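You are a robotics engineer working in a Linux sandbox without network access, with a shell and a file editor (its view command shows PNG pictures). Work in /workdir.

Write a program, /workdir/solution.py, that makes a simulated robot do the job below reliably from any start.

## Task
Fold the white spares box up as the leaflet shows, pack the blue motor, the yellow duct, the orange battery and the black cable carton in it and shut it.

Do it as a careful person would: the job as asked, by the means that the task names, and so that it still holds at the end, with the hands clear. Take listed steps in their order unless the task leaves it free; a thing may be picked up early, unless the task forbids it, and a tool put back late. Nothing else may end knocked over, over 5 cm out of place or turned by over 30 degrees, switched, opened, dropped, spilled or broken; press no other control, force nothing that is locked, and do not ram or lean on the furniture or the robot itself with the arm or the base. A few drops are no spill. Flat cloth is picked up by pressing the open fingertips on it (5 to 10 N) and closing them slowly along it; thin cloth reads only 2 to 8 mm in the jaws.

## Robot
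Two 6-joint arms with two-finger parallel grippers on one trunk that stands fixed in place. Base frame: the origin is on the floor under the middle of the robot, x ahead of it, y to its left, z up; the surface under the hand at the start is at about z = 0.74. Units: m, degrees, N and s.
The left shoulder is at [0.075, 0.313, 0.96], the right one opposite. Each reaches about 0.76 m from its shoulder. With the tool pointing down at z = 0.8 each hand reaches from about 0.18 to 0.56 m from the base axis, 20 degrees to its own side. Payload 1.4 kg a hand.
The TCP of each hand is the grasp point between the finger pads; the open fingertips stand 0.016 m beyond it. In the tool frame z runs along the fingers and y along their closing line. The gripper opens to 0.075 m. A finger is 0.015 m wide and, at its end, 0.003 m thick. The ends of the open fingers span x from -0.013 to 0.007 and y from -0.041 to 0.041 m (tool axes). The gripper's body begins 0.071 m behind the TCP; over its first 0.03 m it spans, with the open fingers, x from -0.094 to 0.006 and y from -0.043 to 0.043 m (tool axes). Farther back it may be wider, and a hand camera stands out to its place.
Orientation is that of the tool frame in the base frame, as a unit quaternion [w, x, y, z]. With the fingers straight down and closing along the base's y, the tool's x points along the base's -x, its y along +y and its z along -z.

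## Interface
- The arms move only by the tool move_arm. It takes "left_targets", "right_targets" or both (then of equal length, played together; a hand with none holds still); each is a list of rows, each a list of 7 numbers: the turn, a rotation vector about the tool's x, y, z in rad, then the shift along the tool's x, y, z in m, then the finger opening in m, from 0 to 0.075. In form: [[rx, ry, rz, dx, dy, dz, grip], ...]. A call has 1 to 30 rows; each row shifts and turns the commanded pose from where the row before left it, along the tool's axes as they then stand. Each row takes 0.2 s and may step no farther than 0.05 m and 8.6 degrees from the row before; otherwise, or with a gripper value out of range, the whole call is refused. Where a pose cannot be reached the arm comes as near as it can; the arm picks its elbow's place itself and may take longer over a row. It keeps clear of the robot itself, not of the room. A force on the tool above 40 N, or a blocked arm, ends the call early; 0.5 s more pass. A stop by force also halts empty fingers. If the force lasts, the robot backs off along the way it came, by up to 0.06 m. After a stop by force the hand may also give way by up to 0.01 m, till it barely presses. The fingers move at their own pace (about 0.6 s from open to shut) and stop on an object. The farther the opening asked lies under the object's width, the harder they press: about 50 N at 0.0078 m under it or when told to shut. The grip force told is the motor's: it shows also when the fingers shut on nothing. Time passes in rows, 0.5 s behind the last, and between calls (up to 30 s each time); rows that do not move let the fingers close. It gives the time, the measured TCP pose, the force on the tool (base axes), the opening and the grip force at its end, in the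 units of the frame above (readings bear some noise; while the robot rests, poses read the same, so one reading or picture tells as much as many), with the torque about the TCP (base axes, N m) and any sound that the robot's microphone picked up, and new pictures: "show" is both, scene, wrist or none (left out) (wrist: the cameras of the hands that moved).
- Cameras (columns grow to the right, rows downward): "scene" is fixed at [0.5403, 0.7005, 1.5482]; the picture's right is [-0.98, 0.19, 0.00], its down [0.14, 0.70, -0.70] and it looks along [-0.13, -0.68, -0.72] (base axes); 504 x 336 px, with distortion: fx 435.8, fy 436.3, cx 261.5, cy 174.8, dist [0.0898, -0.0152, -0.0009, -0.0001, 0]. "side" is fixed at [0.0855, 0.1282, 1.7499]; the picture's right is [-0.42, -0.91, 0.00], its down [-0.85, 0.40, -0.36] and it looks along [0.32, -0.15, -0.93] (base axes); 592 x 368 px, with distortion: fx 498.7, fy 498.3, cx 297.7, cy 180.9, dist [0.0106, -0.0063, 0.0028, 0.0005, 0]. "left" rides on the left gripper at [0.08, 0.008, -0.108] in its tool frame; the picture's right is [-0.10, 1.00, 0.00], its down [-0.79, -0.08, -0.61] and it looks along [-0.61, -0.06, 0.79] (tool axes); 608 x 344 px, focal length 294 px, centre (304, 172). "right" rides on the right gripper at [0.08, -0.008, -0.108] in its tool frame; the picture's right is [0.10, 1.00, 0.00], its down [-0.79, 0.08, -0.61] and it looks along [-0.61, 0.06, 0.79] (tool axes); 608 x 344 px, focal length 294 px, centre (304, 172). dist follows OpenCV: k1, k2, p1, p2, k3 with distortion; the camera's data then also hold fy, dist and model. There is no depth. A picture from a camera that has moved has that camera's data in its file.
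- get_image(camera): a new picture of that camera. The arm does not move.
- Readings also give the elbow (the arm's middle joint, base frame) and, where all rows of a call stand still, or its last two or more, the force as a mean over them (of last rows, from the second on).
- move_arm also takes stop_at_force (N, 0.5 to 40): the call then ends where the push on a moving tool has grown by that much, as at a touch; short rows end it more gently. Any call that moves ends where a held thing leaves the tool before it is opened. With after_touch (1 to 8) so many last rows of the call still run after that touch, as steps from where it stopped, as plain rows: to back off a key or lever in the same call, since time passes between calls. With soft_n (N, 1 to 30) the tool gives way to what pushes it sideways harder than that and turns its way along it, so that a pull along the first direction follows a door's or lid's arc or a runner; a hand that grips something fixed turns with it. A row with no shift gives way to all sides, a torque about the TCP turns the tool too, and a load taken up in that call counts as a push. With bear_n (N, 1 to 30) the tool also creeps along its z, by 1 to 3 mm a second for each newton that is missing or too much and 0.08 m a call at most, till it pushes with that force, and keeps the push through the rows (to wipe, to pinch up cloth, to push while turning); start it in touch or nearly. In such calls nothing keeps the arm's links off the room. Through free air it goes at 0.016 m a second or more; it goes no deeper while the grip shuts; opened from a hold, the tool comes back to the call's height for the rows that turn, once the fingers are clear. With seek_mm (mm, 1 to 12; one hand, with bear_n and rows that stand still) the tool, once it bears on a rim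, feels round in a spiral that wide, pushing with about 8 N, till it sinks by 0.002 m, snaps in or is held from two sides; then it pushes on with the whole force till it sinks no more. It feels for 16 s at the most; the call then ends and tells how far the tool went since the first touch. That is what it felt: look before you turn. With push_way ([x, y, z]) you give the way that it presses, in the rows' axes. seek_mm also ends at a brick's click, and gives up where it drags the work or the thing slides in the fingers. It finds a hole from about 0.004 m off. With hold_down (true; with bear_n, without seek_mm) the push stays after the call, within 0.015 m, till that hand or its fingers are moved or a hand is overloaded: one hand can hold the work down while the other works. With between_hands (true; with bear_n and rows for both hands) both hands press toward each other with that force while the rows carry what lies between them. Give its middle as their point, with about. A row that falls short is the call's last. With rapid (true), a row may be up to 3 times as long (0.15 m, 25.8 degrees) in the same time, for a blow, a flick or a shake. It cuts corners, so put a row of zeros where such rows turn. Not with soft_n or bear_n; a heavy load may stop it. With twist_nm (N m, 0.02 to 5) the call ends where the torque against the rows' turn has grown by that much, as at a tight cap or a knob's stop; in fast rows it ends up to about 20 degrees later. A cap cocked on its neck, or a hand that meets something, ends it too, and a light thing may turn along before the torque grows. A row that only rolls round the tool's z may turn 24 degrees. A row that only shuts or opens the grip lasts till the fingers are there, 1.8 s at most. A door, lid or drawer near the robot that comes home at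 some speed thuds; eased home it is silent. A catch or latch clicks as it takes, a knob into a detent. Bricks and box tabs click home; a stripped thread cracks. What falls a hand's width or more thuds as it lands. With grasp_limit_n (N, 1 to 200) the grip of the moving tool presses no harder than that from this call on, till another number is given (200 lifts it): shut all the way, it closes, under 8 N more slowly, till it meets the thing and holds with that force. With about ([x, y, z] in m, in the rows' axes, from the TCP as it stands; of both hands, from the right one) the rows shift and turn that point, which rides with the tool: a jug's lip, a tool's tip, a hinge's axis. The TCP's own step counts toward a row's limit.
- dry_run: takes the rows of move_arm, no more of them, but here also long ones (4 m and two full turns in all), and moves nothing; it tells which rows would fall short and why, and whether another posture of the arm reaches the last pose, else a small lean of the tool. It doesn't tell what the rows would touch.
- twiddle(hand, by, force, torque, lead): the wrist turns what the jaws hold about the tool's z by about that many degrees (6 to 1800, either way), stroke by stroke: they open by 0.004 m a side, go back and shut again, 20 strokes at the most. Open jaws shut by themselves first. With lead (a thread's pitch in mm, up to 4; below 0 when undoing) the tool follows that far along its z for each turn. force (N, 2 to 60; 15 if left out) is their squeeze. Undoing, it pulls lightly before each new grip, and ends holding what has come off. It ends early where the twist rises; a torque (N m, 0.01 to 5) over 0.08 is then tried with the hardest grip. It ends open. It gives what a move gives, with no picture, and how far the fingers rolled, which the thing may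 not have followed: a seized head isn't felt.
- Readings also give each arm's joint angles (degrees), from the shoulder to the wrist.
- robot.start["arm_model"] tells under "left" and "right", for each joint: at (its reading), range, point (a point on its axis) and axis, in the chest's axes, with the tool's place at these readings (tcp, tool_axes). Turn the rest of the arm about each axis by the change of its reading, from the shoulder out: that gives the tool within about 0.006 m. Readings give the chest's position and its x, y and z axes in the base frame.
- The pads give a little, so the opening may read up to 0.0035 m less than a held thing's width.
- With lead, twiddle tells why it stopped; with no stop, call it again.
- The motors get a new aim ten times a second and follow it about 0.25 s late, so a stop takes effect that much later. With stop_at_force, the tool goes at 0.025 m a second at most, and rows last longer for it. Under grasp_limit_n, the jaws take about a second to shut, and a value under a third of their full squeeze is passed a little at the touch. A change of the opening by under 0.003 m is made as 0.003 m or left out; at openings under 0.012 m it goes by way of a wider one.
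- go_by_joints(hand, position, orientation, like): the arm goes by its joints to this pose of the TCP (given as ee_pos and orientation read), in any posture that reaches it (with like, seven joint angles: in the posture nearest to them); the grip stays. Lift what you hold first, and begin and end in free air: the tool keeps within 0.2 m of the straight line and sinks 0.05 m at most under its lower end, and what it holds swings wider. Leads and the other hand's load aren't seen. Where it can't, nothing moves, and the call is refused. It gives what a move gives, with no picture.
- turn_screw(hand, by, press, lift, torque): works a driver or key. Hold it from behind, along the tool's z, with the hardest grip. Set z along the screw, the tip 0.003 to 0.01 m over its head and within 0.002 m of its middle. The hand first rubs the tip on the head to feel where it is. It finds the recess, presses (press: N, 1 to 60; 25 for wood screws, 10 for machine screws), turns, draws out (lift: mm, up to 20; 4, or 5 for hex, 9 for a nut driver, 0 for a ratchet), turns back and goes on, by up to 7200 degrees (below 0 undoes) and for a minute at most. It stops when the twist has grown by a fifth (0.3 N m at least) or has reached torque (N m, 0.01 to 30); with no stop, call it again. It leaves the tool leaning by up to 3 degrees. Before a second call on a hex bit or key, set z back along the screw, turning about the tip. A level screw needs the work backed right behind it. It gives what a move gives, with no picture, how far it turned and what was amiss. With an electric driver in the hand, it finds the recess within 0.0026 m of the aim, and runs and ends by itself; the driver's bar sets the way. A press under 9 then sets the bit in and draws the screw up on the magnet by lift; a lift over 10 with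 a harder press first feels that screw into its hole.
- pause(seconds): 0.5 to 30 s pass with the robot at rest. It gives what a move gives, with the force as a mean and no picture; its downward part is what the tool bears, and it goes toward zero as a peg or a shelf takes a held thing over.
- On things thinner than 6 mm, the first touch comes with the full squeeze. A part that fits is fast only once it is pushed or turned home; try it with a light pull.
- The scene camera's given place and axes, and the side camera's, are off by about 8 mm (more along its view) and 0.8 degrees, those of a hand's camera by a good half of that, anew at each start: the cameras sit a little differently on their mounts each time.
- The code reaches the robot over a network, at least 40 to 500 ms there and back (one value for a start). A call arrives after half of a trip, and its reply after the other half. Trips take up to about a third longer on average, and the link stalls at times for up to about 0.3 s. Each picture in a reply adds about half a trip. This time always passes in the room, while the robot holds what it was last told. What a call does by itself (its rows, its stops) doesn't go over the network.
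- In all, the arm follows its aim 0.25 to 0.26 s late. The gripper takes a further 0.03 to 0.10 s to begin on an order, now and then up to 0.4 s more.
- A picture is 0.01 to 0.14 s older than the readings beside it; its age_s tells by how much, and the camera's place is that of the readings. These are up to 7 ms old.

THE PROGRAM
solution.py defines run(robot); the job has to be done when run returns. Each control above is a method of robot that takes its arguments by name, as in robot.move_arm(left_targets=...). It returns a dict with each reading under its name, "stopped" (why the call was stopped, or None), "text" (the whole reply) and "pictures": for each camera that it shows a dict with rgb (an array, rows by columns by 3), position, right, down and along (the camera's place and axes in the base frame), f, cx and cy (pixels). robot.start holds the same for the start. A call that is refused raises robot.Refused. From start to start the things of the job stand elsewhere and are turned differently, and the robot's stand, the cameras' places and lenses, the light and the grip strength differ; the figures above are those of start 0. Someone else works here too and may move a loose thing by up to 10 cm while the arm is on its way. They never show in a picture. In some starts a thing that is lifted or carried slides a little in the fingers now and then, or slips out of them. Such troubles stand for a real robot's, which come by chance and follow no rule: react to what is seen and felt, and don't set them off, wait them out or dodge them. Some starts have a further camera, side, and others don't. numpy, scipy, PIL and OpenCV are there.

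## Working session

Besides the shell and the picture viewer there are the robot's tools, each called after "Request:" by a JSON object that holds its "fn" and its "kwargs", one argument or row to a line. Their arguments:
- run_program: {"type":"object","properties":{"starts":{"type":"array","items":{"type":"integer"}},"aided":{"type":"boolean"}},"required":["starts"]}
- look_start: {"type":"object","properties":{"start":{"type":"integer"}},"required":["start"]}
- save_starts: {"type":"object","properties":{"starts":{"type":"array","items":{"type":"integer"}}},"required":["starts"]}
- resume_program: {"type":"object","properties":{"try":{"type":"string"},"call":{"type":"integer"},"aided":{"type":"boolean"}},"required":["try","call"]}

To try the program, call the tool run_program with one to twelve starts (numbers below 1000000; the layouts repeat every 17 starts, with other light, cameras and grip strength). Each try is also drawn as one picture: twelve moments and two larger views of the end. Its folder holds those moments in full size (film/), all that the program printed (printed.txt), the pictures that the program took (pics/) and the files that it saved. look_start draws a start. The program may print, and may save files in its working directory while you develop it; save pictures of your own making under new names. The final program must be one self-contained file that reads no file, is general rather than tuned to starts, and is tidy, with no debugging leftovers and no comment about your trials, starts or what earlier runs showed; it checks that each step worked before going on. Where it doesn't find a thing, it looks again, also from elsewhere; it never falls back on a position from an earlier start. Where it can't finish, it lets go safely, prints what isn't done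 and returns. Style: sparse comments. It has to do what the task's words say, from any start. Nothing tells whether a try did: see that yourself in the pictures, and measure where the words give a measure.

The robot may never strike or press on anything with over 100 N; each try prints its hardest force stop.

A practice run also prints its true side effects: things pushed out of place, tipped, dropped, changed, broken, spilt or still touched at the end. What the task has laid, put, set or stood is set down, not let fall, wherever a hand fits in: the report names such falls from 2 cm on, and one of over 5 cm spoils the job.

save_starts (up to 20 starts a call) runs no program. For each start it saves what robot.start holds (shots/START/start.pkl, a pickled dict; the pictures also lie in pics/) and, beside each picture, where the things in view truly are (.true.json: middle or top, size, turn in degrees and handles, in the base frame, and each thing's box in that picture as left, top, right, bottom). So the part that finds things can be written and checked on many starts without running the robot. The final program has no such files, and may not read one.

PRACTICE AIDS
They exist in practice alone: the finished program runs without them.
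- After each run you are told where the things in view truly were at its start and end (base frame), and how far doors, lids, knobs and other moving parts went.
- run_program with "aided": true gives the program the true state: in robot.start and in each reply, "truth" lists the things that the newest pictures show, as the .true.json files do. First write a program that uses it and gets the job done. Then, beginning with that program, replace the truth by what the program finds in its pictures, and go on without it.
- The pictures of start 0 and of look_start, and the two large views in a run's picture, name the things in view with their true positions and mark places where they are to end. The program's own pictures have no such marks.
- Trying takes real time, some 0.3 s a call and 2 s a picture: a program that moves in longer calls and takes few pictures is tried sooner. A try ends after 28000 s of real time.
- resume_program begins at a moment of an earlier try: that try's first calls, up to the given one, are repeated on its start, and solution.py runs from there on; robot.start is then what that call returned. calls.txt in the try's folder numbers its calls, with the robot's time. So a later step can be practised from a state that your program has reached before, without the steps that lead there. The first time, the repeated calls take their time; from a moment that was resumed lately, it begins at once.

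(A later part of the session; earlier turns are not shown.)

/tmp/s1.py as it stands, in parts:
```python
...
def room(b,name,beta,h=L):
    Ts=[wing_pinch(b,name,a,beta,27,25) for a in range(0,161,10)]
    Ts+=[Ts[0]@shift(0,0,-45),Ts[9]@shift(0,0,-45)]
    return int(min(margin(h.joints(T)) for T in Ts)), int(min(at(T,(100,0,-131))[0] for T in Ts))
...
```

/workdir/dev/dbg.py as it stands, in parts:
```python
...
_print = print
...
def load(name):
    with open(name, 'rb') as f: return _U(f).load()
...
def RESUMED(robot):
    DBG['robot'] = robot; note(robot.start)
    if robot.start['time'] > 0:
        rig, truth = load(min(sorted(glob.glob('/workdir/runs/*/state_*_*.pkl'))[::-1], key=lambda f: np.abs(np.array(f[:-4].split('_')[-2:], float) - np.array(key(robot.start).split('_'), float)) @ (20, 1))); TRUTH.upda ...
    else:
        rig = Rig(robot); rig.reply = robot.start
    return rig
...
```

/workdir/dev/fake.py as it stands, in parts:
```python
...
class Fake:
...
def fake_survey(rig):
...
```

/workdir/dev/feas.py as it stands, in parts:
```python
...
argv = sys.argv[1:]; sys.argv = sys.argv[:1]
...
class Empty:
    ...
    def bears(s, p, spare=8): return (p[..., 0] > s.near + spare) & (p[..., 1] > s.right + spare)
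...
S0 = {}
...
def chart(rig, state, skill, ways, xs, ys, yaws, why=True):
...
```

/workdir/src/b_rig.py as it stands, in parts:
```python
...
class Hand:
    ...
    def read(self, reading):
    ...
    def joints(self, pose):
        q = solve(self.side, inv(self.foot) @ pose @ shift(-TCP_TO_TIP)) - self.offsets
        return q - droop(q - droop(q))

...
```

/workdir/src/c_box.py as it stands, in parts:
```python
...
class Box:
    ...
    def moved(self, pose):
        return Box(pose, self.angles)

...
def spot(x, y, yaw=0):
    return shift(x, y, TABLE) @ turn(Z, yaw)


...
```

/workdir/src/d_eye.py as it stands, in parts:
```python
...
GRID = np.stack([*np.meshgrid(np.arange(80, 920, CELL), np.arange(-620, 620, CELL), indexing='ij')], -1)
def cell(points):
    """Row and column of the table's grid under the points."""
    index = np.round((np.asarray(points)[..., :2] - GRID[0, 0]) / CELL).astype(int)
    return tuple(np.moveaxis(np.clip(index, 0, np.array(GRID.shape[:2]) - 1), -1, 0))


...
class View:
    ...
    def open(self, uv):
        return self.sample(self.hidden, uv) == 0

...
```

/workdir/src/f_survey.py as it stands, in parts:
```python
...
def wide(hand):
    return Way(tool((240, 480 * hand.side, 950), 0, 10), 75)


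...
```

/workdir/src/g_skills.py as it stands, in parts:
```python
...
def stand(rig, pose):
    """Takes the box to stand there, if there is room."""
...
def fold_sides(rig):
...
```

```bash
cd /workdir; export OMP_NUM_THREADS=1 OPENBLAS_NUM_THREADS=1; cat src/e_room.py | sed -n 60,153p; cat > dev/f9.py <<'EOF'
exec(open('/workdir/dev/feas.py').read())
f = Fake(int(argv[0])); rig = RESUMED(f); fake_survey(rig); rig.parts = {}
for h in rig.hands: h.goal = wide(h); h.q = h.aim = h.motors = h.joints(h.goal.pose)
A = rig.room.apart
for i in range(0, 190, 5): _print('%4d' % GRID[i, 0, 0], ''.join('#' if A[i, j] < 4 else '+' if A[i,j] < 15 else '.' if rig.room.bears(np.r_[GRID[i, j], 0], 0) else ' ' for j in range(300, 10, -3)))
def there(rig):
    p = rig.box.pose; rig.box = rig.box.moved(spot(350,0,0)); stand(rig, p); fold_sides(rig)
for yaws in ((60,70,80,90,100,110,120), (-120,-110,-100,-90,-80,-70,-60)):
    chart(rig, S0, there, [()], range(290, 460, 15) , range(-90, 100, 30), yaws)
EOF
python3 dev/f9.py 16
```

```text
class Part:
    """A thing to pack; its frame lies under its middle, x along its length."""

    def __init__(self, name, pose):
        self.name, self.pose = name, pose
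        self.size = np.array(KINDS[name].size, float)
        self.round = self.size[0] == self.size[1]

    def points(self):
        angles = np.arange(0, 360, 15)
        ring = np.c_[cos(angles), sin(angles)] if self.round else np.array([(-1, -1), (-1, 1), (1, -1), (1, 1)])
        return at(self.pose, np.vstack([np.c_[ring * (self.size[:2] / 2 - inset), np.full(len(ring), z)]
                                        for z, inset in KINDS[self.name].layers]))

    def balls(self):
        length, width, height = self.size
        points = [(x * (length - width) / 2, 0, height / 2) for x in (-1, 0, 1)]
        return np.c_[at(self.pose, points), np.full(3, width / 2 + 2)]

    def distance(self, points):
        local = np.abs(at(inv(self.pose), points) - Z * self.size / 2)
        if self.round:
            local[:, 0], local[:, 1] = np.hypot(local[:, 0], local[:, 1]), 0
        return np.linalg.norm((local - self.size / 2).clip(0), axis=1)


def tinted(view, grey, name):
    """How much each pixel has the part's colour, from 0 to 1, or NaN where the robot is."""
    rgb = (view.rgb + 8) / grey
    hue, tint = np.log(rgb[..., ::2] / rgb[..., 1:2]), KINDS[name].tint
    if tint is None:
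        share = ((0.78 - rgb.max(2)) / 0.28).clip(0, 1) * (2 - 7 * np.linalg.norm(hue, axis=2)).clip(0, 1)
    else:
        along, across = np.moveaxis(hue @ np.array([tint, (-tint[1], tint[0])]).T / np.dot(tint, tint), 2, 0)
        share = (2 * along - 0.3).clip(0, 1) * (2 - 4.5 * np.abs(across) / (np.abs(along) + 0.05)).clip(0, 1)
    size = int(np.clip(5 * view.focal[0] / (view.eye[2, 3] - TABLE), 2, 8)) * 2 + 1
    share = cv2.morphologyEx(cv2.medianBlur(np.float32(share), 3), cv2.MORPH_CLOSE, np.ones((size, size)))
    return np.where(view.hidden > 0, np.nan, share)


def likeness(views, images, part, reach):
    """How sharply the part's colour ends at its outline, from 0 to 1."""
    points, total, weight = part.points(), 0, 1e-3
    for view, image in zip(views, images):
        uv = view.pixels(points)
        scale = view.focal[0] / np.linalg.norm(points.mean(0) - view.eye[:3, 3])
        ring = cv2.convexHull(np.float32(uv))[:, 0]
        if len(ring) > 2 and uv.min() > -500:
            ring = np.r_[ring, ring[:1]]
            length = np.r_[0, np.cumsum(np.linalg.norm(np.diff(ring, axis=0), axis=1))]
            ring = np.array([np.interp(np.linspace(0, length[-1], 49), length, column) for column in ring.T]).T
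            normals = np.diff(ring, axis=0)[:, ::-1] * [1, -1] * 48 / length[-1]
            offsets = max(reach * scale, 1.5) * np.array([-1, -0.4, 0.4, 1])
            fall = view.sample(image, (ring[1:] + ring[:-1])[:, None] / 2 + offsets[:, None] * normals[:, None]) @ [1, 1, -1, -1]
            total += scale * np.nansum(fall) / 96
            weight += scale * (0.9 * np.isfinite(fall).mean() + 0.1 * np.isfinite(fall).any())
    return total / weight


def find_part(rig, views, name):
    """The part as the pictures show it, or None; it is sought where it was, then all over the table."""
    images = [tinted(view, rig.room.greys[view.name], name) for view in views]

    def fitted(x, y, yaw, floor):
        part = lambda v: Part(name, shift(0, 0, floor) @ spot(*v))
        v = np.array([x, y, yaw], float)
        for reach in (7, 2.5):
            v = minimize(lambda v: -likeness(views, images, part(v), reach), v, method='Nelder-Mead',
                         options=dict(initial_simplex=v + reach * np.r_[np.eye(3), [np.zeros(3)]], xatol=0.3, fatol=0.01)).x
        return likeness(views, images, part(v), 4), part(v)

    found = []
    if name in rig.parts:
        found.append(fitted(*where(rig.parts[name].pose), rig.parts[name].pose[2, 3] - TABLE))
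    if not found or found[0][0] < 0.5:
        shares = np.array([view.sample(image, view.pixels(FLOOR + 12 * Z)) for view, image in zip(views, images)])
        votes = np.float32(np.nansum(shares, 0) / (np.isfinite(shares).sum(0) + 0.5))
        round_it = FLOOR[:25, :25].reshape(-1, 3)
        stencils = [Part(name, spot(*GRID[12, 12], yaw)).distance(round_it).reshape(25, 25) for yaw in range(0, 180, 15)]
        fits = np.array([cv2.filter2D(votes, -1, (d < 1) / (d < 1).sum() - (np.abs(d - 10) < 5) / (np.abs(d - 10) < 5).sum()) for d in stencils])
        fits *= rig.room.bears(FLOOR, 0) & (GRID[..., 0] < 760) & (np.abs(GRID[..., 1]) < 520)
        for other in rig.parts.values():
            fits *= (other.name == name) | (apart_from(other) > 3)
        for _ in range(3):
            k, *index = np.unravel_index(fits.argmax(), fits.shape)
            found.append(fitted(*GRID[tuple(index)], 15 * k, 0))
            fits *= np.linalg.norm(GRID - GRID[tuple(index)], axis=2) > 50
            if found[-1][0] > 0.48:
                break
    score, part = max(found, key=lambda pair: pair[0])
    SCORES[name] = [round(s, 2) for s, _ in found]
    return part if score > 0.35 else None
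  80                                                                                                  
 100                                                                                                  
 120                                                                                                  
 140                                                                                                  
 160                                                                                                  
 180                                                                                                  
 200 .......................................................................                          
 220 .......................................................................                          
 240 .......................................................................                          
 260 .......................................................................                          
 280 +++....................................................................                          
 300 ##+++###+..............................................................                          
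 320 ##++####+..............................................................                          
 340 ++.....................................................................                          
 360 .......................................................................                          
 380 +++++++................................................................                          
 400 #######++..............................................................                          
 420 +++.++###+.............................................................                          
 440 ++....+###+............................................................                          
 460 ++#++.+###+............................................................                          
 480 ####+.++##+............................................................                          
 500 ++++.++##+.............................................................                          
 520 #++++###+..............................................................                          
 540 +++++++................................................................                          
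 560 .........................++++++++++++++++++++++++++++++++++++..........                          
 580 .........................+##################################+..........                          
 600 .........................+##################################++.........                          
 620 .........................+###################################+.........                          
 640 .........................+###################################+.........                          
 660 .........................+###################################+.........                          
 680 ........................+####################################++........                          
 700 ........................++####################################+........                          
 720 ........................++####################################+........                          
 740 .........................+####################################+........                          
 760 .........................+####################################+........                          
 780 .........................+####################################++.......                          
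 800 .........................+#####################################+.......                          
 820 .......++................+#####################################+.......                          
      yaw 60           yaw 70           yaw 80           yaw 90           yaw 100          yaw 110          yaw 120         ys [-90, -60, -30, 0, 30, 60, 90]
 290  . . . . . . .    . . . . . . .    . . . . . . .    . . . . . . .    . . . . . . .    . . . . . . .    . . . . . . .
 305  . . . . . . .    . . . . . . .    . . . . . . .    . . . . . . .    . . . . . . .    . . . . . . .    . . . . . . .
 320  . . . . . . .    . . . . . . .    . . . . . . .    . . . . . . .    . . . . . . .    . . . . . . .    . . . . . . .
 335  . . . . . . .    . . . . . . .    . . . . . . .    . . . . . . .    . . . . . . .    . . . . . . .    . . . . . . .
 350  . . . . . . .    . . . . . . .    . . . . . . .    . . . . . . .    . . . . . . .    . . . . . . .    . . . . . . .
 365  . . . . . . .    . . . . . . .    . . . . . . .    . . . . . . .    . . . . . . .    . . . . . . .    . . . . . . .
 380  . . . . . . .    . . . . . . .    . . . . . . .    . . . . . . .    . . . . . . .    . . . . . . .    . . . . . . .
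 395  . . . . . . .    . . . . . . .    . . . . . . .    . . . . . . .    . . . . . . .    . . . . . . .    . . . . . . .
 410  . . . . . . .    . . . . . . .    2 2 . . . . .    7 7 5 5 5 5 5    2 2 2 2 2 . .    . . . . . . .    . . . . . . .
 425  . . . . . . .    . . . . . . .    . . . . . . .    . . . . . . .    . . . . . . .    . . . . . . .    . . . . . . .
 440  . . . . . . .    . . . . . . .    . . . . . . .    . . . . . . .    . . . . . . .    . . . . . . .    . . . . . . .
 455  . . . . . . .    . . . . . . .    . . . . . . .    . . . . . . .    . . . . . . .    . . . . . . .    . . . . . . .
    [('the box would touc@stand:1319', 588)]
      yaw -120         yaw -110         yaw -100         yaw -90          yaw -80          yaw -70          yaw -60         ys [-90, -60, -30, 0, 30, 60, 90]
 290  . . . . . . .    . . . . . . .    . . . . . . .    . . . . . . .    . . . . . . .    . . . . . . .    . . . . . . .
 305  . . . . . . .    . . . . . . .    . . . . . . .    . . . . . . .    . . . . . . .    . . . . . . .    . . . . . . .
 320  . . . . . . .    . . . . . . .    . . . . . . .    8 5 5 5 5 5 5    . . . . . . .    . . . . . . .    . . . . . . .
 335  . . . . . . .    . . . . . . .    . . . . . . .    . . . . . . .    . . . . . . .    . . . . . . .    . . . . . . .
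 350  . . . . . . .    . . . . . . .    . . . . . . .    . . . . . . .    . . . . . . .    . . . . . . .    . . . . . . .
 365  . . . . . . .    . . . . . . .    . . . . . . .    . . . . . . .    . . . . . . .    . . . . . . .    . . . . . . .
 380  . . . . . . .    . . . . . . .    . . . . . . .    . . . . . . .    . . . . . . .    . . . . . . .    . . . . . . .
 395  . . . . . . .    . . . . . . .    . . . . . . .    . . . . . . .    . . . . . . .    . . . . . . .    . . . . . . .
 410  . . . . . . .    . . . . . . .    . . . . . . .    . . . . . . .    . . . . . . .    . . . . . . .    . . . . . . .
 425  . . . . . . .    . . . . . . .    . . . . . . .    . . . . . . .    . . . . . . .    . . . . . . .    . . . . . . .
 440  . . . . . . .    . . . . . . .    . . . . . . .    . . . . . . .    . . . . . . .    . . . . . . .    . . . . . . .
 455  . . . . . . .    . . . . . . .    . . . . . . .    . . . . . . .    . . . . . . .    . . . . . . .    . . . . . . .
    [('the box would touc@stand:1319', 585), ('an arm would come @prise_side:1414', 3)]
```

```bash
cd /workdir; ls shots/16/pics; python3 -c "
import cv2,numpy as np,glob
I=[cv2.imread(f) for f in sorted(glob.glob('shots/16/pics/*s*e.png'))]
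I=[cv2.resize(i,(760,480)) for i in I]
cv2.imwrite('v/a.png',np.hstack(I))"
```

```text
000_left.json
000_left.png
000_left.true.json
000_right.json
000_right.png
000_right.true.json
000_scene.json
000_scene.png
000_scene.true.json
000_side.json
000_side.png
000_side.true.json
```

View /workdir/v/a.png

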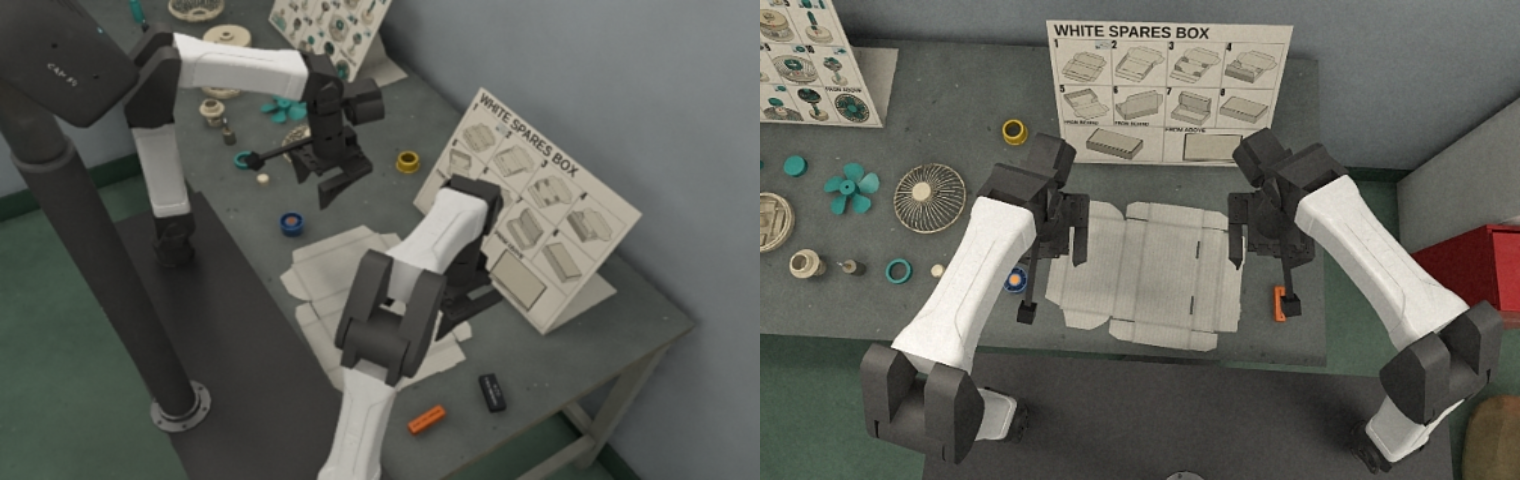

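```bash
cd /workdir; export OMP_NUM_THREADS=1 OPENBLAS_NUM_THREADS=1; sed -n 1,58p src/e_room.py; cat > dev/f10.py <<'EOF'
exec(open('/workdir/dev/feas.py').read())
seen=set()
for f in sorted(glob.glob('/workdir/runs/0[67]*_start*/state_*.pkl')):
    s=int(f.split('_start')[1].split('/')[0])
    if s in seen: continue
    seen.add(s)
    r,t=load(f); A=r.room.apart
    foot=[GRID[np.argmax(A[:,j]<1),0,0] for j in (135,155,175)]
    ys=GRID[0,:,1][(A[cell(np.array([foot[1]+30,0]))[0]]<1)&(np.abs(GRID[0,:,1])<380)]
    _print(s%17,s,foot,ys.min() if len(ys) else 0,ys.max() if len(ys) else 0,r.room.near,r.room.right,(r.gauge[:2,3] if hasattr(r,'gauge') else ''), [k for k in t if 'leaf' in k or 'sheet' in k])
EOF
python3 dev/f10.py | sort -n
```

```text
# ---- the table and what stands on it ----

FLOOR = np.dstack([GRID, np.full(GRID.shape[:2], TABLE)])


def middle_of(values, axis):
    return np.ma.median(np.ma.masked_invalid(values), axis).filled(np.nan)


def apart_from(thing):
    return thing.distance(FLOOR.reshape(-1, 3)).reshape(GRID.shape[:2])


def table_edge(lines, places):
    """The innermost place at which the pictures change colour along a whole line."""
    steps = np.log(lines[:, 2:] / lines[:, :-2])
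    step = np.where(np.isfinite(steps[..., 0]).sum(2) > 30, np.abs(middle_of(steps, 2)).sum(2), np.nan)
    step = np.nan_to_num(middle_of(step, 0))
    return places[max(find_peaks(step, prominence=0.15)[0], default=-1) + 1]


class Room:
    def __init__(self, views, box, parts=()):
        for view in views:
            view.hide([part.balls() for part in parts])
        blank = apart_from(box)
        maps = np.array([view.from_above() + 8 for view in views])
        names = np.array([view.name for view in views])
        self.greys = {name: middle_of(maps[names == name][:, np.abs(blank - 35) < 25].reshape(-1, 3), 0) for name in set(names)}
        maps /= np.array([self.greys[name] for name in names])[:, None, None]
        maps[:, blank < 8] = np.nan
        self.near = table_edge(maps[:, 10:80, 85:255], GRID[10:80, 0, 0])
        self.right = table_edge(maps[:, 45:130, 10:105].swapaxes(1, 2), GRID[0, 10:105, 1])
        plain = (np.abs(np.log(maps.mean(3)) + 0.1) < 0.4) & (maps.max(3) < 1.13 * maps.min(3))
        seen = np.isfinite(maps[..., 0])
        self.bare = np.any([cv2.erode(np.uint8(p | ~s), np.ones((3, 3))) & s for p, s in zip(plain, seen)], 0) | (blank < 14)
        for part in parts:
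            self.bare |= apart_from(part) < 16
        filled = ~self.bare & (seen.any(0) | (GRID[..., 0] > 560)) & self.bears(FLOOR)
        filled = cv2.morphologyEx(np.uint8(filled), cv2.MORPH_OPEN, np.ones((3, 3)))
        filled |= np.maximum.accumulate(cv2.morphologyEx(filled, cv2.MORPH_OPEN, np.ones((1, 55))) & (GRID[..., 0] > 480), 0)
        self.apart = CELL * (cv2.distanceTransform(1 - filled, cv2.DIST_L2, 5) - cv2.distanceTransform(filled, cv2.DIST_L2, 5))

    def bears(self, points, spare=8):
        return (points[..., 0] > self.near + spare) & (points[..., 1] > self.right + spare)

    def distance(self, points):
        """Things are taken to be steep hills on their footprints."""
        beside, height = self.apart[cell(points)], points[:, 2] - TABLE
        return np.max([beside, (1.8 * beside + height - 20) / 2.06, height - 280], 0)


Kind = namedtuple('Kind', 'size layers tint berth')  # layers: height and inset; tint: log of red and blue over green
KINDS = {'black cable carton': Kind((68, 28, 18), [(0, 0), (18, 0)], None, (17, 6, 90)),
         'orange battery': Kind((68, 20, 20), [(0, 4), (4, 0.5), (16, 0.5), (20, 4)], (0.8, -0.8), (-20, 6, 90)),
         'yellow duct': Kind((48, 48, 26), [(0, -2), (2, -2), (26, 2)], (0.2, -1.3), (66, 2, 0)),
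0 0 [np.int64(632), np.int64(632), np.int64(628)] -144 268 192 -280 [-6.9  0.4] ['spares box leaflet']
0 17 [np.int64(640), np.int64(636), np.int64(632)] -120 300 192 -276  []
1 18 [np.int64(80), np.int64(728), np.int64(732)] -68 356 280 -316  []
2 19 [np.int64(792), np.int64(796), np.int64(800)] -300 120 324 -428  []
3 20 [np.int64(80), np.int64(728), np.int64(724)] -40 376 272 -272  []
4 21 [np.int64(736), np.int64(736), np.int64(736)] -272 156 272 -428  []
5 22 [np.int64(576), np.int64(576), np.int64(576)] -104 324 192 -324  []
6 23 [np.int64(688), np.int64(688), np.int64(692)] -316 108 224 -420  []
6 6 [np.int64(692), np.int64(696), np.int64(700)] -312 376 232 -428  []
7 24 [np.int64(664), np.int64(668), np.int64(676)] -276 148 228 -424  []
7 7 [np.int64(656), np.int64(660), np.int64(664)] -268 156 220 -420  []
8 25 [np.int64(648), np.int64(632), np.int64(616)] -144 284 184 -328  []
8 8 [np.int64(636), np.int64(624), np.int64(608)] -148 284 196 -328  []
9 26 [np.int64(572), np.int64(584), np.int64(600)] -300 128 180 -380  []
9 9 [np.int64(572), np.int64(584), np.int64(592)] -304 128 200 -372  []
10 10 [np.int64(592), np.int64(588), np.int64(588)] -208 212 196 -424  []
10 27 [np.int64(592), np.int64(588), np.int64(588)] -208 224 200 -424  []
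16 33 [np.int64(576), np.int64(572), np.int64(568)] -136 268 192 -272  []
```

```bash
cd /workdir; wc -l src/*.py; cat src/h_job.py
```

```text
  172 src/a_kin.py
  380 src/b_rig.py
  127 src/c_box.py
  160 src/d_eye.py
  153 src/e_room.py
  230 src/f_survey.py
  598 src/g_skills.py
  264 src/h_job.py
 2084 total


# ---- carrying the parts ----

def sight(rig, hand, name):
    if rig.rehearsing:
        return rig.parts[name]
    rig.pause(0.5)
    part = find_part(rig, [rig.view(camera) for camera in (*rig.eyes, hand.name)], name)
    rig.parts[name] = part or seek(rig, name)
    rig.expect(part, f'the {name} is not where it was')
    return part


def fit_in(rig, hand):
    """Rehearses whether the fingers and their load fit between the box's walls and what is packed."""
    if rig.rehearsing:
        balls = np.vstack([*hand.body()[:2], np.c_[at(hand.pose(), hand.load[:, :3]), hand.load[:, 3]]])
        balls = balls[balls[:, 2] > TABLE + 12]
        things = [rig.box, *(Part(name, rig.box.pose @ pose) for name, pose in rig.packed.items())]
        rig.need(0.3 + min((thing.distance(balls[:, :3]) - balls[:, 3]).min() for thing in things) / 5, 'the fingers would not fit')


def pick(rig, name, hand, yaw, lean):
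    was = rig.parts[name]
    width = was.size[1]
    grip = tool(at(was.pose, 7 * Z), yaw, lean)
    rig.travel({hand: up(grip @ shift(0, 0, -35), 35, min(width + 36, 75)), rig.other(hand): wide(rig.other(hand))})
    part = sight(rig, hand, name)
    moved = where(part.pose) - where(was.pose)
    rig.expect(np.hypot(*moved[:2]) < 15 and (part.round or abs(wrap(moved[2], 180)) < 12), f'the {name} has moved')
    grip = shift(*moved[:2], 0) @ grip
    rig.held = name
    close_in(rig, hand, up(grip, 30))
    rig.move({hand: [grip]}, 100)
    fit_in(rig, hand)
    rig.squeeze(hand, width - 7)
    rig.expect(-4.5 < hand.gap - width < 5, f'the fingers missed the {name}')
    points = Part(name, inv(tool(7 * Z, 0, lean))).points()
    hand.load = np.c_[points, np.zeros(len(points))]
    return grip


def boxed(rig, pose):
    return (np.abs(at(inv(rig.box.pose), pose[:3, 3])[:2]) < (95, 52)).all()


def put(rig, hand, name, end):
    """Carries a part low and sets it down; in the box, round ones are then drawn clear of where the wings come down."""
    inside = boxed(rig, end)
    lift(rig, hand, height=56 if inside or boxed(rig, hand.goal.pose) else 25)
    rig.travel({hand: up(end, 56 if inside else 25)})
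    rig.settle(hand)
    rig.expect(hand.gap > hand.grip + 2, f'the {name} has slipped out')
    rig.move({hand: [up(end, 8)]}, 80)
    rig.move({hand: [Way(end, None, -1.5 * Z)]}, 30)
    NOTE(rig, 'down', (hand.pose() - end)[:3, 3], hand.gap)
    rig.expect((hand.pose() - end)[2, 3] < 8, f'something is under the {name}')
    fit_in(rig, hand)
    if inside and rig.parts[name].round:
        rig.move({hand: [Way(shift(6 * unit((rig.box.pose - end)[:3, 3] * (1, 1, 0))) @ end, None, -0.5 * Z)]}, 30)
    rig.move({hand: [hand.goal._replace(grip=KINDS[name].size[1] + 9)]}, 30)
    hand.load = np.zeros((0, 4))
    lift(rig, hand)


def carry(rig, name, hand, yaw, lean, target):
    start = pick(rig, name, hand, yaw, lean)
    try:
        put(rig, hand, name, target @ tool(7 * Z, 0, lean))
    except Trouble:
        if len(hand.load) and hand.gap > hand.grip + 2 and not rig.rehearsing:
            put(rig, hand, name, start)
        raise
    rig.parts[name], rig.held = Part(name, target), None


def takes(rig, name, leans):
    """Hands and angles with which a part can be picked up; the jaws turn a bar that lies askew between them."""
    part = rig.parts[name]
    for lean in leans:
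        for hand in sorted(rig.hands, key=lambda h: -h.side * part.pose[1, 3]):
            ahead = heading(part.pose[:3, 3] - hand.shoulder)
            along = ahead + wrap(where(part.pose)[2] - ahead, 180)
            yaws = ([ahead + a for a in (0, 25, -25, 50, -50, 80, -80)] if part.round else
                    [a + b for b in (0, 15, -15, 30, -30) for a in (along, along + 180)])
            how = rig.choose(pick, [(name, hand, yaw, lean) for yaw in yaws])
            if how:
                yield how


def pack(rig, name):
    x, y, yaw = KINDS[name].berth
    ends, turns = ((x, -x), (0, 180, 20, -20, 160, 200)) if rig.parts[name].round else ((x,), (0, 180))
    berths = [rig.box.pose @ shift(x, y, CARD) @ turn(Z, yaw + more) for more in turns for x in ends]
    rig.do(carry, ((*take, berth) for take in takes(rig, name, (10, 0, 20)) for berth in berths))
    part = sight(rig, min(rig.hands, key=lambda h: abs(h.goal.pose[1, 3])), name)
    pose = inv(rig.box.pose) @ part.pose
    NOTE(rig, 'packed', where(pose))
    rig.expect(boxed(rig, part.pose), f'the {name} is not in the box')
    rig.packed[name] = pose
    del rig.parts[name]


def park(rig, name, balls):
    """Sets a part down on bare table, clear of the balls; tells whether it could."""
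    part, clear = rig.parts[name], np.ones(GRID.shape[:2], np.uint8)
    for ball, square in zip(balls, (balls[:, 3] + 12) ** 2 - (balls[:, 2] - TABLE - part.size[2]).clip(0) ** 2):
        if square > 0:
            cv2.circle(clear, tuple(map(int, cell(ball)[::-1])), round(np.sqrt(square) / CELL), 0, -1)
    spare = np.min([CELL * cv2.distanceTransform(clear, cv2.DIST_L2, 5), rig.room.apart - 15, apart_from(rig.box) - 10]
                   + [apart_from(other) - 20 for other in rig.parts.values() if other is not part], 0) - part.size[0] / 2
    free = rig.room.bare & rig.room.bears(FLOOR, 15 + part.size[0] / 2) & (spare > 5)

    def ways():
        for take in takes(rig, name, (10, 0, 20, 30, -20, 40, 48, -30)):
            hand, places = take[1], GRID[::4, ::4][free[::4, ::4]]
            reach = np.linalg.norm(places - hand.shoulder[:2], axis=1)
            cost = np.abs(reach - 340) + 0.6 * np.linalg.norm(places - part.pose[:2, 3], axis=1) - 4 * spare[cell(places)].clip(0, 20)
            for place in places[np.argsort(cost + 1e4 * (reach > 470))][:min(25, (reach <= 470).sum())]:
                yield *take, spot(*place, heading(place - hand.shoulder[:2]))

    how = rig.choose(carry, ways())
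    if how:
        rig.attempt(carry, how)
    return bool(how)


# ---- the job ----

TRIES = 24
Step = namedtuple('Step', 'what done skill homes')


def stale(rig, place, within):
    """Whether the step has been begun three times with the box about there."""
    return sum(np.hypot(*(place - old)[:2]) < within and abs(wrap(place[2] - old[2])) < within / 3 for old in rig.tried) > 2


def stations(rig, homes):
    """Places for the box about those that suit a step, the nearest first."""
    now = where(rig.box.pose)
    offsets = (np.array(list(np.ndindex(9, 5, 5))) - (4, 2, 2)) * (22, 28, 10)
    places = np.vstack([home + offsets for home in homes])
    cost = np.linalg.norm(np.tile(offsets, (len(homes), 1)) * (1, 1, 2.5), axis=1)
    cost += 0.3 * np.linalg.norm(np.c_[places[:, :2] - now[:2], 2.5 * wrap(places[:, 2] - now[2])], axis=1)
    return [spot(*place) for place in places[np.argsort(cost)] if not stale(rig, place, 40)]


def advance(rig, step):
    """Does a step where the box stands, or moves the box toward a place where it can be done."""
    def there(rig, station):
        stand(rig, station)
        step.skill(rig)

    now = where(rig.box.pose)
    here = any(abs(wrap(home[2] - now[2])) < 32 for home in step.homes) and rig.rehearse(step.skill)[0]
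    here *= 0.1 if stale(rig, now, 22) else 1
    places = stations(rig, step.homes) if here < 0.35 else []
    rig.tried = rig.tried + [now] * (not rig.rehearsing)
    for _ in range(4):
        how = rig.choose(there, [(place,) for place in places])
        if how is None or rig.rehearse(there, *how)[0] < here + 0.15:
            break
        move = mover(rig, *how)
        if move:
            NOTE(rig, 'move to', where(how[0]), move[0].__name__, move[1][1:])
            rig.attempt(*move)
            return look(rig)
        places = [place for place in places if np.abs(place - how[0])[:2, 3].max() > 25]
    if not here:
        raise Cramped(f'there is no room to {step.what}')
    NOTE(rig, step.what, here)
    step.skill(rig)


def fold_in_thought(rig):
    rig.parts = {}
    for step in FOLDING[max(rig.stage - 1, 0):]:
        for _ in range(6):
            if step.homes and not step.done(rig):
                advance(rig, step)


def make_room(rig):
    """Parks the parts that would be in the way of the folding, or lie too far off to be packed."""
    balls = np.vstack([np.zeros((1, 4)), *rig.rehearse(fold_in_thought)[1]])
    awkward = [name for name, part in rig.parts.items()
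               if (part.distance(balls[:, :3]) - balls[:, 3]).min() < 10 or not any(takes(rig, name, (10, 0, 20)))]
    NOTE(rig, 'awkward', awkward)
    for name in 2 * awkward:
        if name in awkward and park(rig, name, balls):
            NOTE(rig, 'parked', name, where(rig.parts[name].pose))
            awkward.remove(name)
    rig.tidy = True


def bent(least, *names):
    return lambda rig: min(rig.box.angles[name] for name in names) >= least


ACROSS, ALONG = [(392, 10, -90), (392, 10, 90)], [(390, -10, 0)]
FOLDING = [
    Step('make room', lambda rig: rig.tidy, make_room, None),
    Step('raise the sides', bent(88, *SIDES), fold_sides, [(392, 10, -90), (425, 10, 90)]),
    *(Step(f'fold in the ears of the {side}', bent(85, *ears(side)), lambda rig, side=side: rig.do(fold_ears, [(side, 0), (side, 15), (side, 28)]),
           ACROSS) for side in SIDES),
    Step('roll in the front wall', bent(70, *FRONT), fold_front, [(410, 20, -18)]),
    Step('raise the lid', bent(22, 'back wall'), raise_lid, ALONG),
    Step('fold the left wing', bent(85, WINGS[0]), lambda rig: rig.do(fold_wing, [(WINGS[0], a) for a in (24, 30, 18)]), [(436, -55, 0)]),
    Step('fold the right wing', bent(85, WINGS[1]), lambda rig: rig.do(fold_wing, [(WINGS[1], a) for a in (30, 24, 36)]), [(365, -30, 32)]),
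    Step('fold the flap', bent(40, 'flap'), lambda rig: rig.do(fold_flap, [(35,), (25,), (45,)]), [(380, 0, -15)])]
JOB = [
    Step('find the box and the parts', lambda rig: len(rig.parts) == len(KINDS), survey, None),
    *FOLDING,
    *(Step(f'pack the {name}', lambda rig, name=name: name in rig.packed, partial(pack, name=name), [(385, 30, -75)]) for name in KINDS),
    Step('shut the lid', lambda rig: tucked(rig.box, 8), shut_lid, [(372, -25, 15)])]


def let_go(rig):
    """Eases off, opens the fingers and draws both hands back."""
    order = sorted(rig.hands, key=lambda h: h.goal.force[2], reverse=True)
    for hand in order:
        rig.anchor(hand)
    for hand in order:
        pose, grip = hand.pose(), min(hand.gap + 14 * (hand.gap > hand.grip + 0.5), 75)
        back = pose @ shift(0, 0, -40)
        for way in (Way(pose, grip), back, up(back, 40).pose):
            with suppress(Trouble):
                if pose[2, 3] < TABLE + 160:
                    rig.move({hand: [way if isinstance(way, Way) else hand.pose(hand.nearest(way))]}, 100)
        hand.load = np.zeros((0, 4))
    rig.held = None


def finish(rig, step):
    """Works at a step till it is seen to be done; tells whether it is."""
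    trouble, rig.failed, rig.tried = None, [], []
    for _ in range(TRIES):
        try:
            if trouble and rig.stage:
                look(rig)
                if isinstance(trouble, Cramped):
                    make_room(rig)
            MARK(rig)
            if step.done(rig):
                return True
            trouble = None
            advance(rig, step) if step.homes else step.skill(rig)
        except Trouble as error:
            trouble = error
            print(f'Trying to {step.what}: {trouble}.')
            let_go(rig)
    return False


def run(robot):
    rig = RESUMED(robot)
    while rig.stage < len(JOB) and finish(rig, JOB[rig.stage]):
        rig.stage += 1
    with suppress(Trouble):
        rig.travel({hand: wide(hand) for hand in rig.hands})
    undone = [step.what for step in JOB[rig.stage:]]
    print('Not done: ' + ', '.join(undone) + '.' if undone else 'The box is folded, packed and shut.')
```

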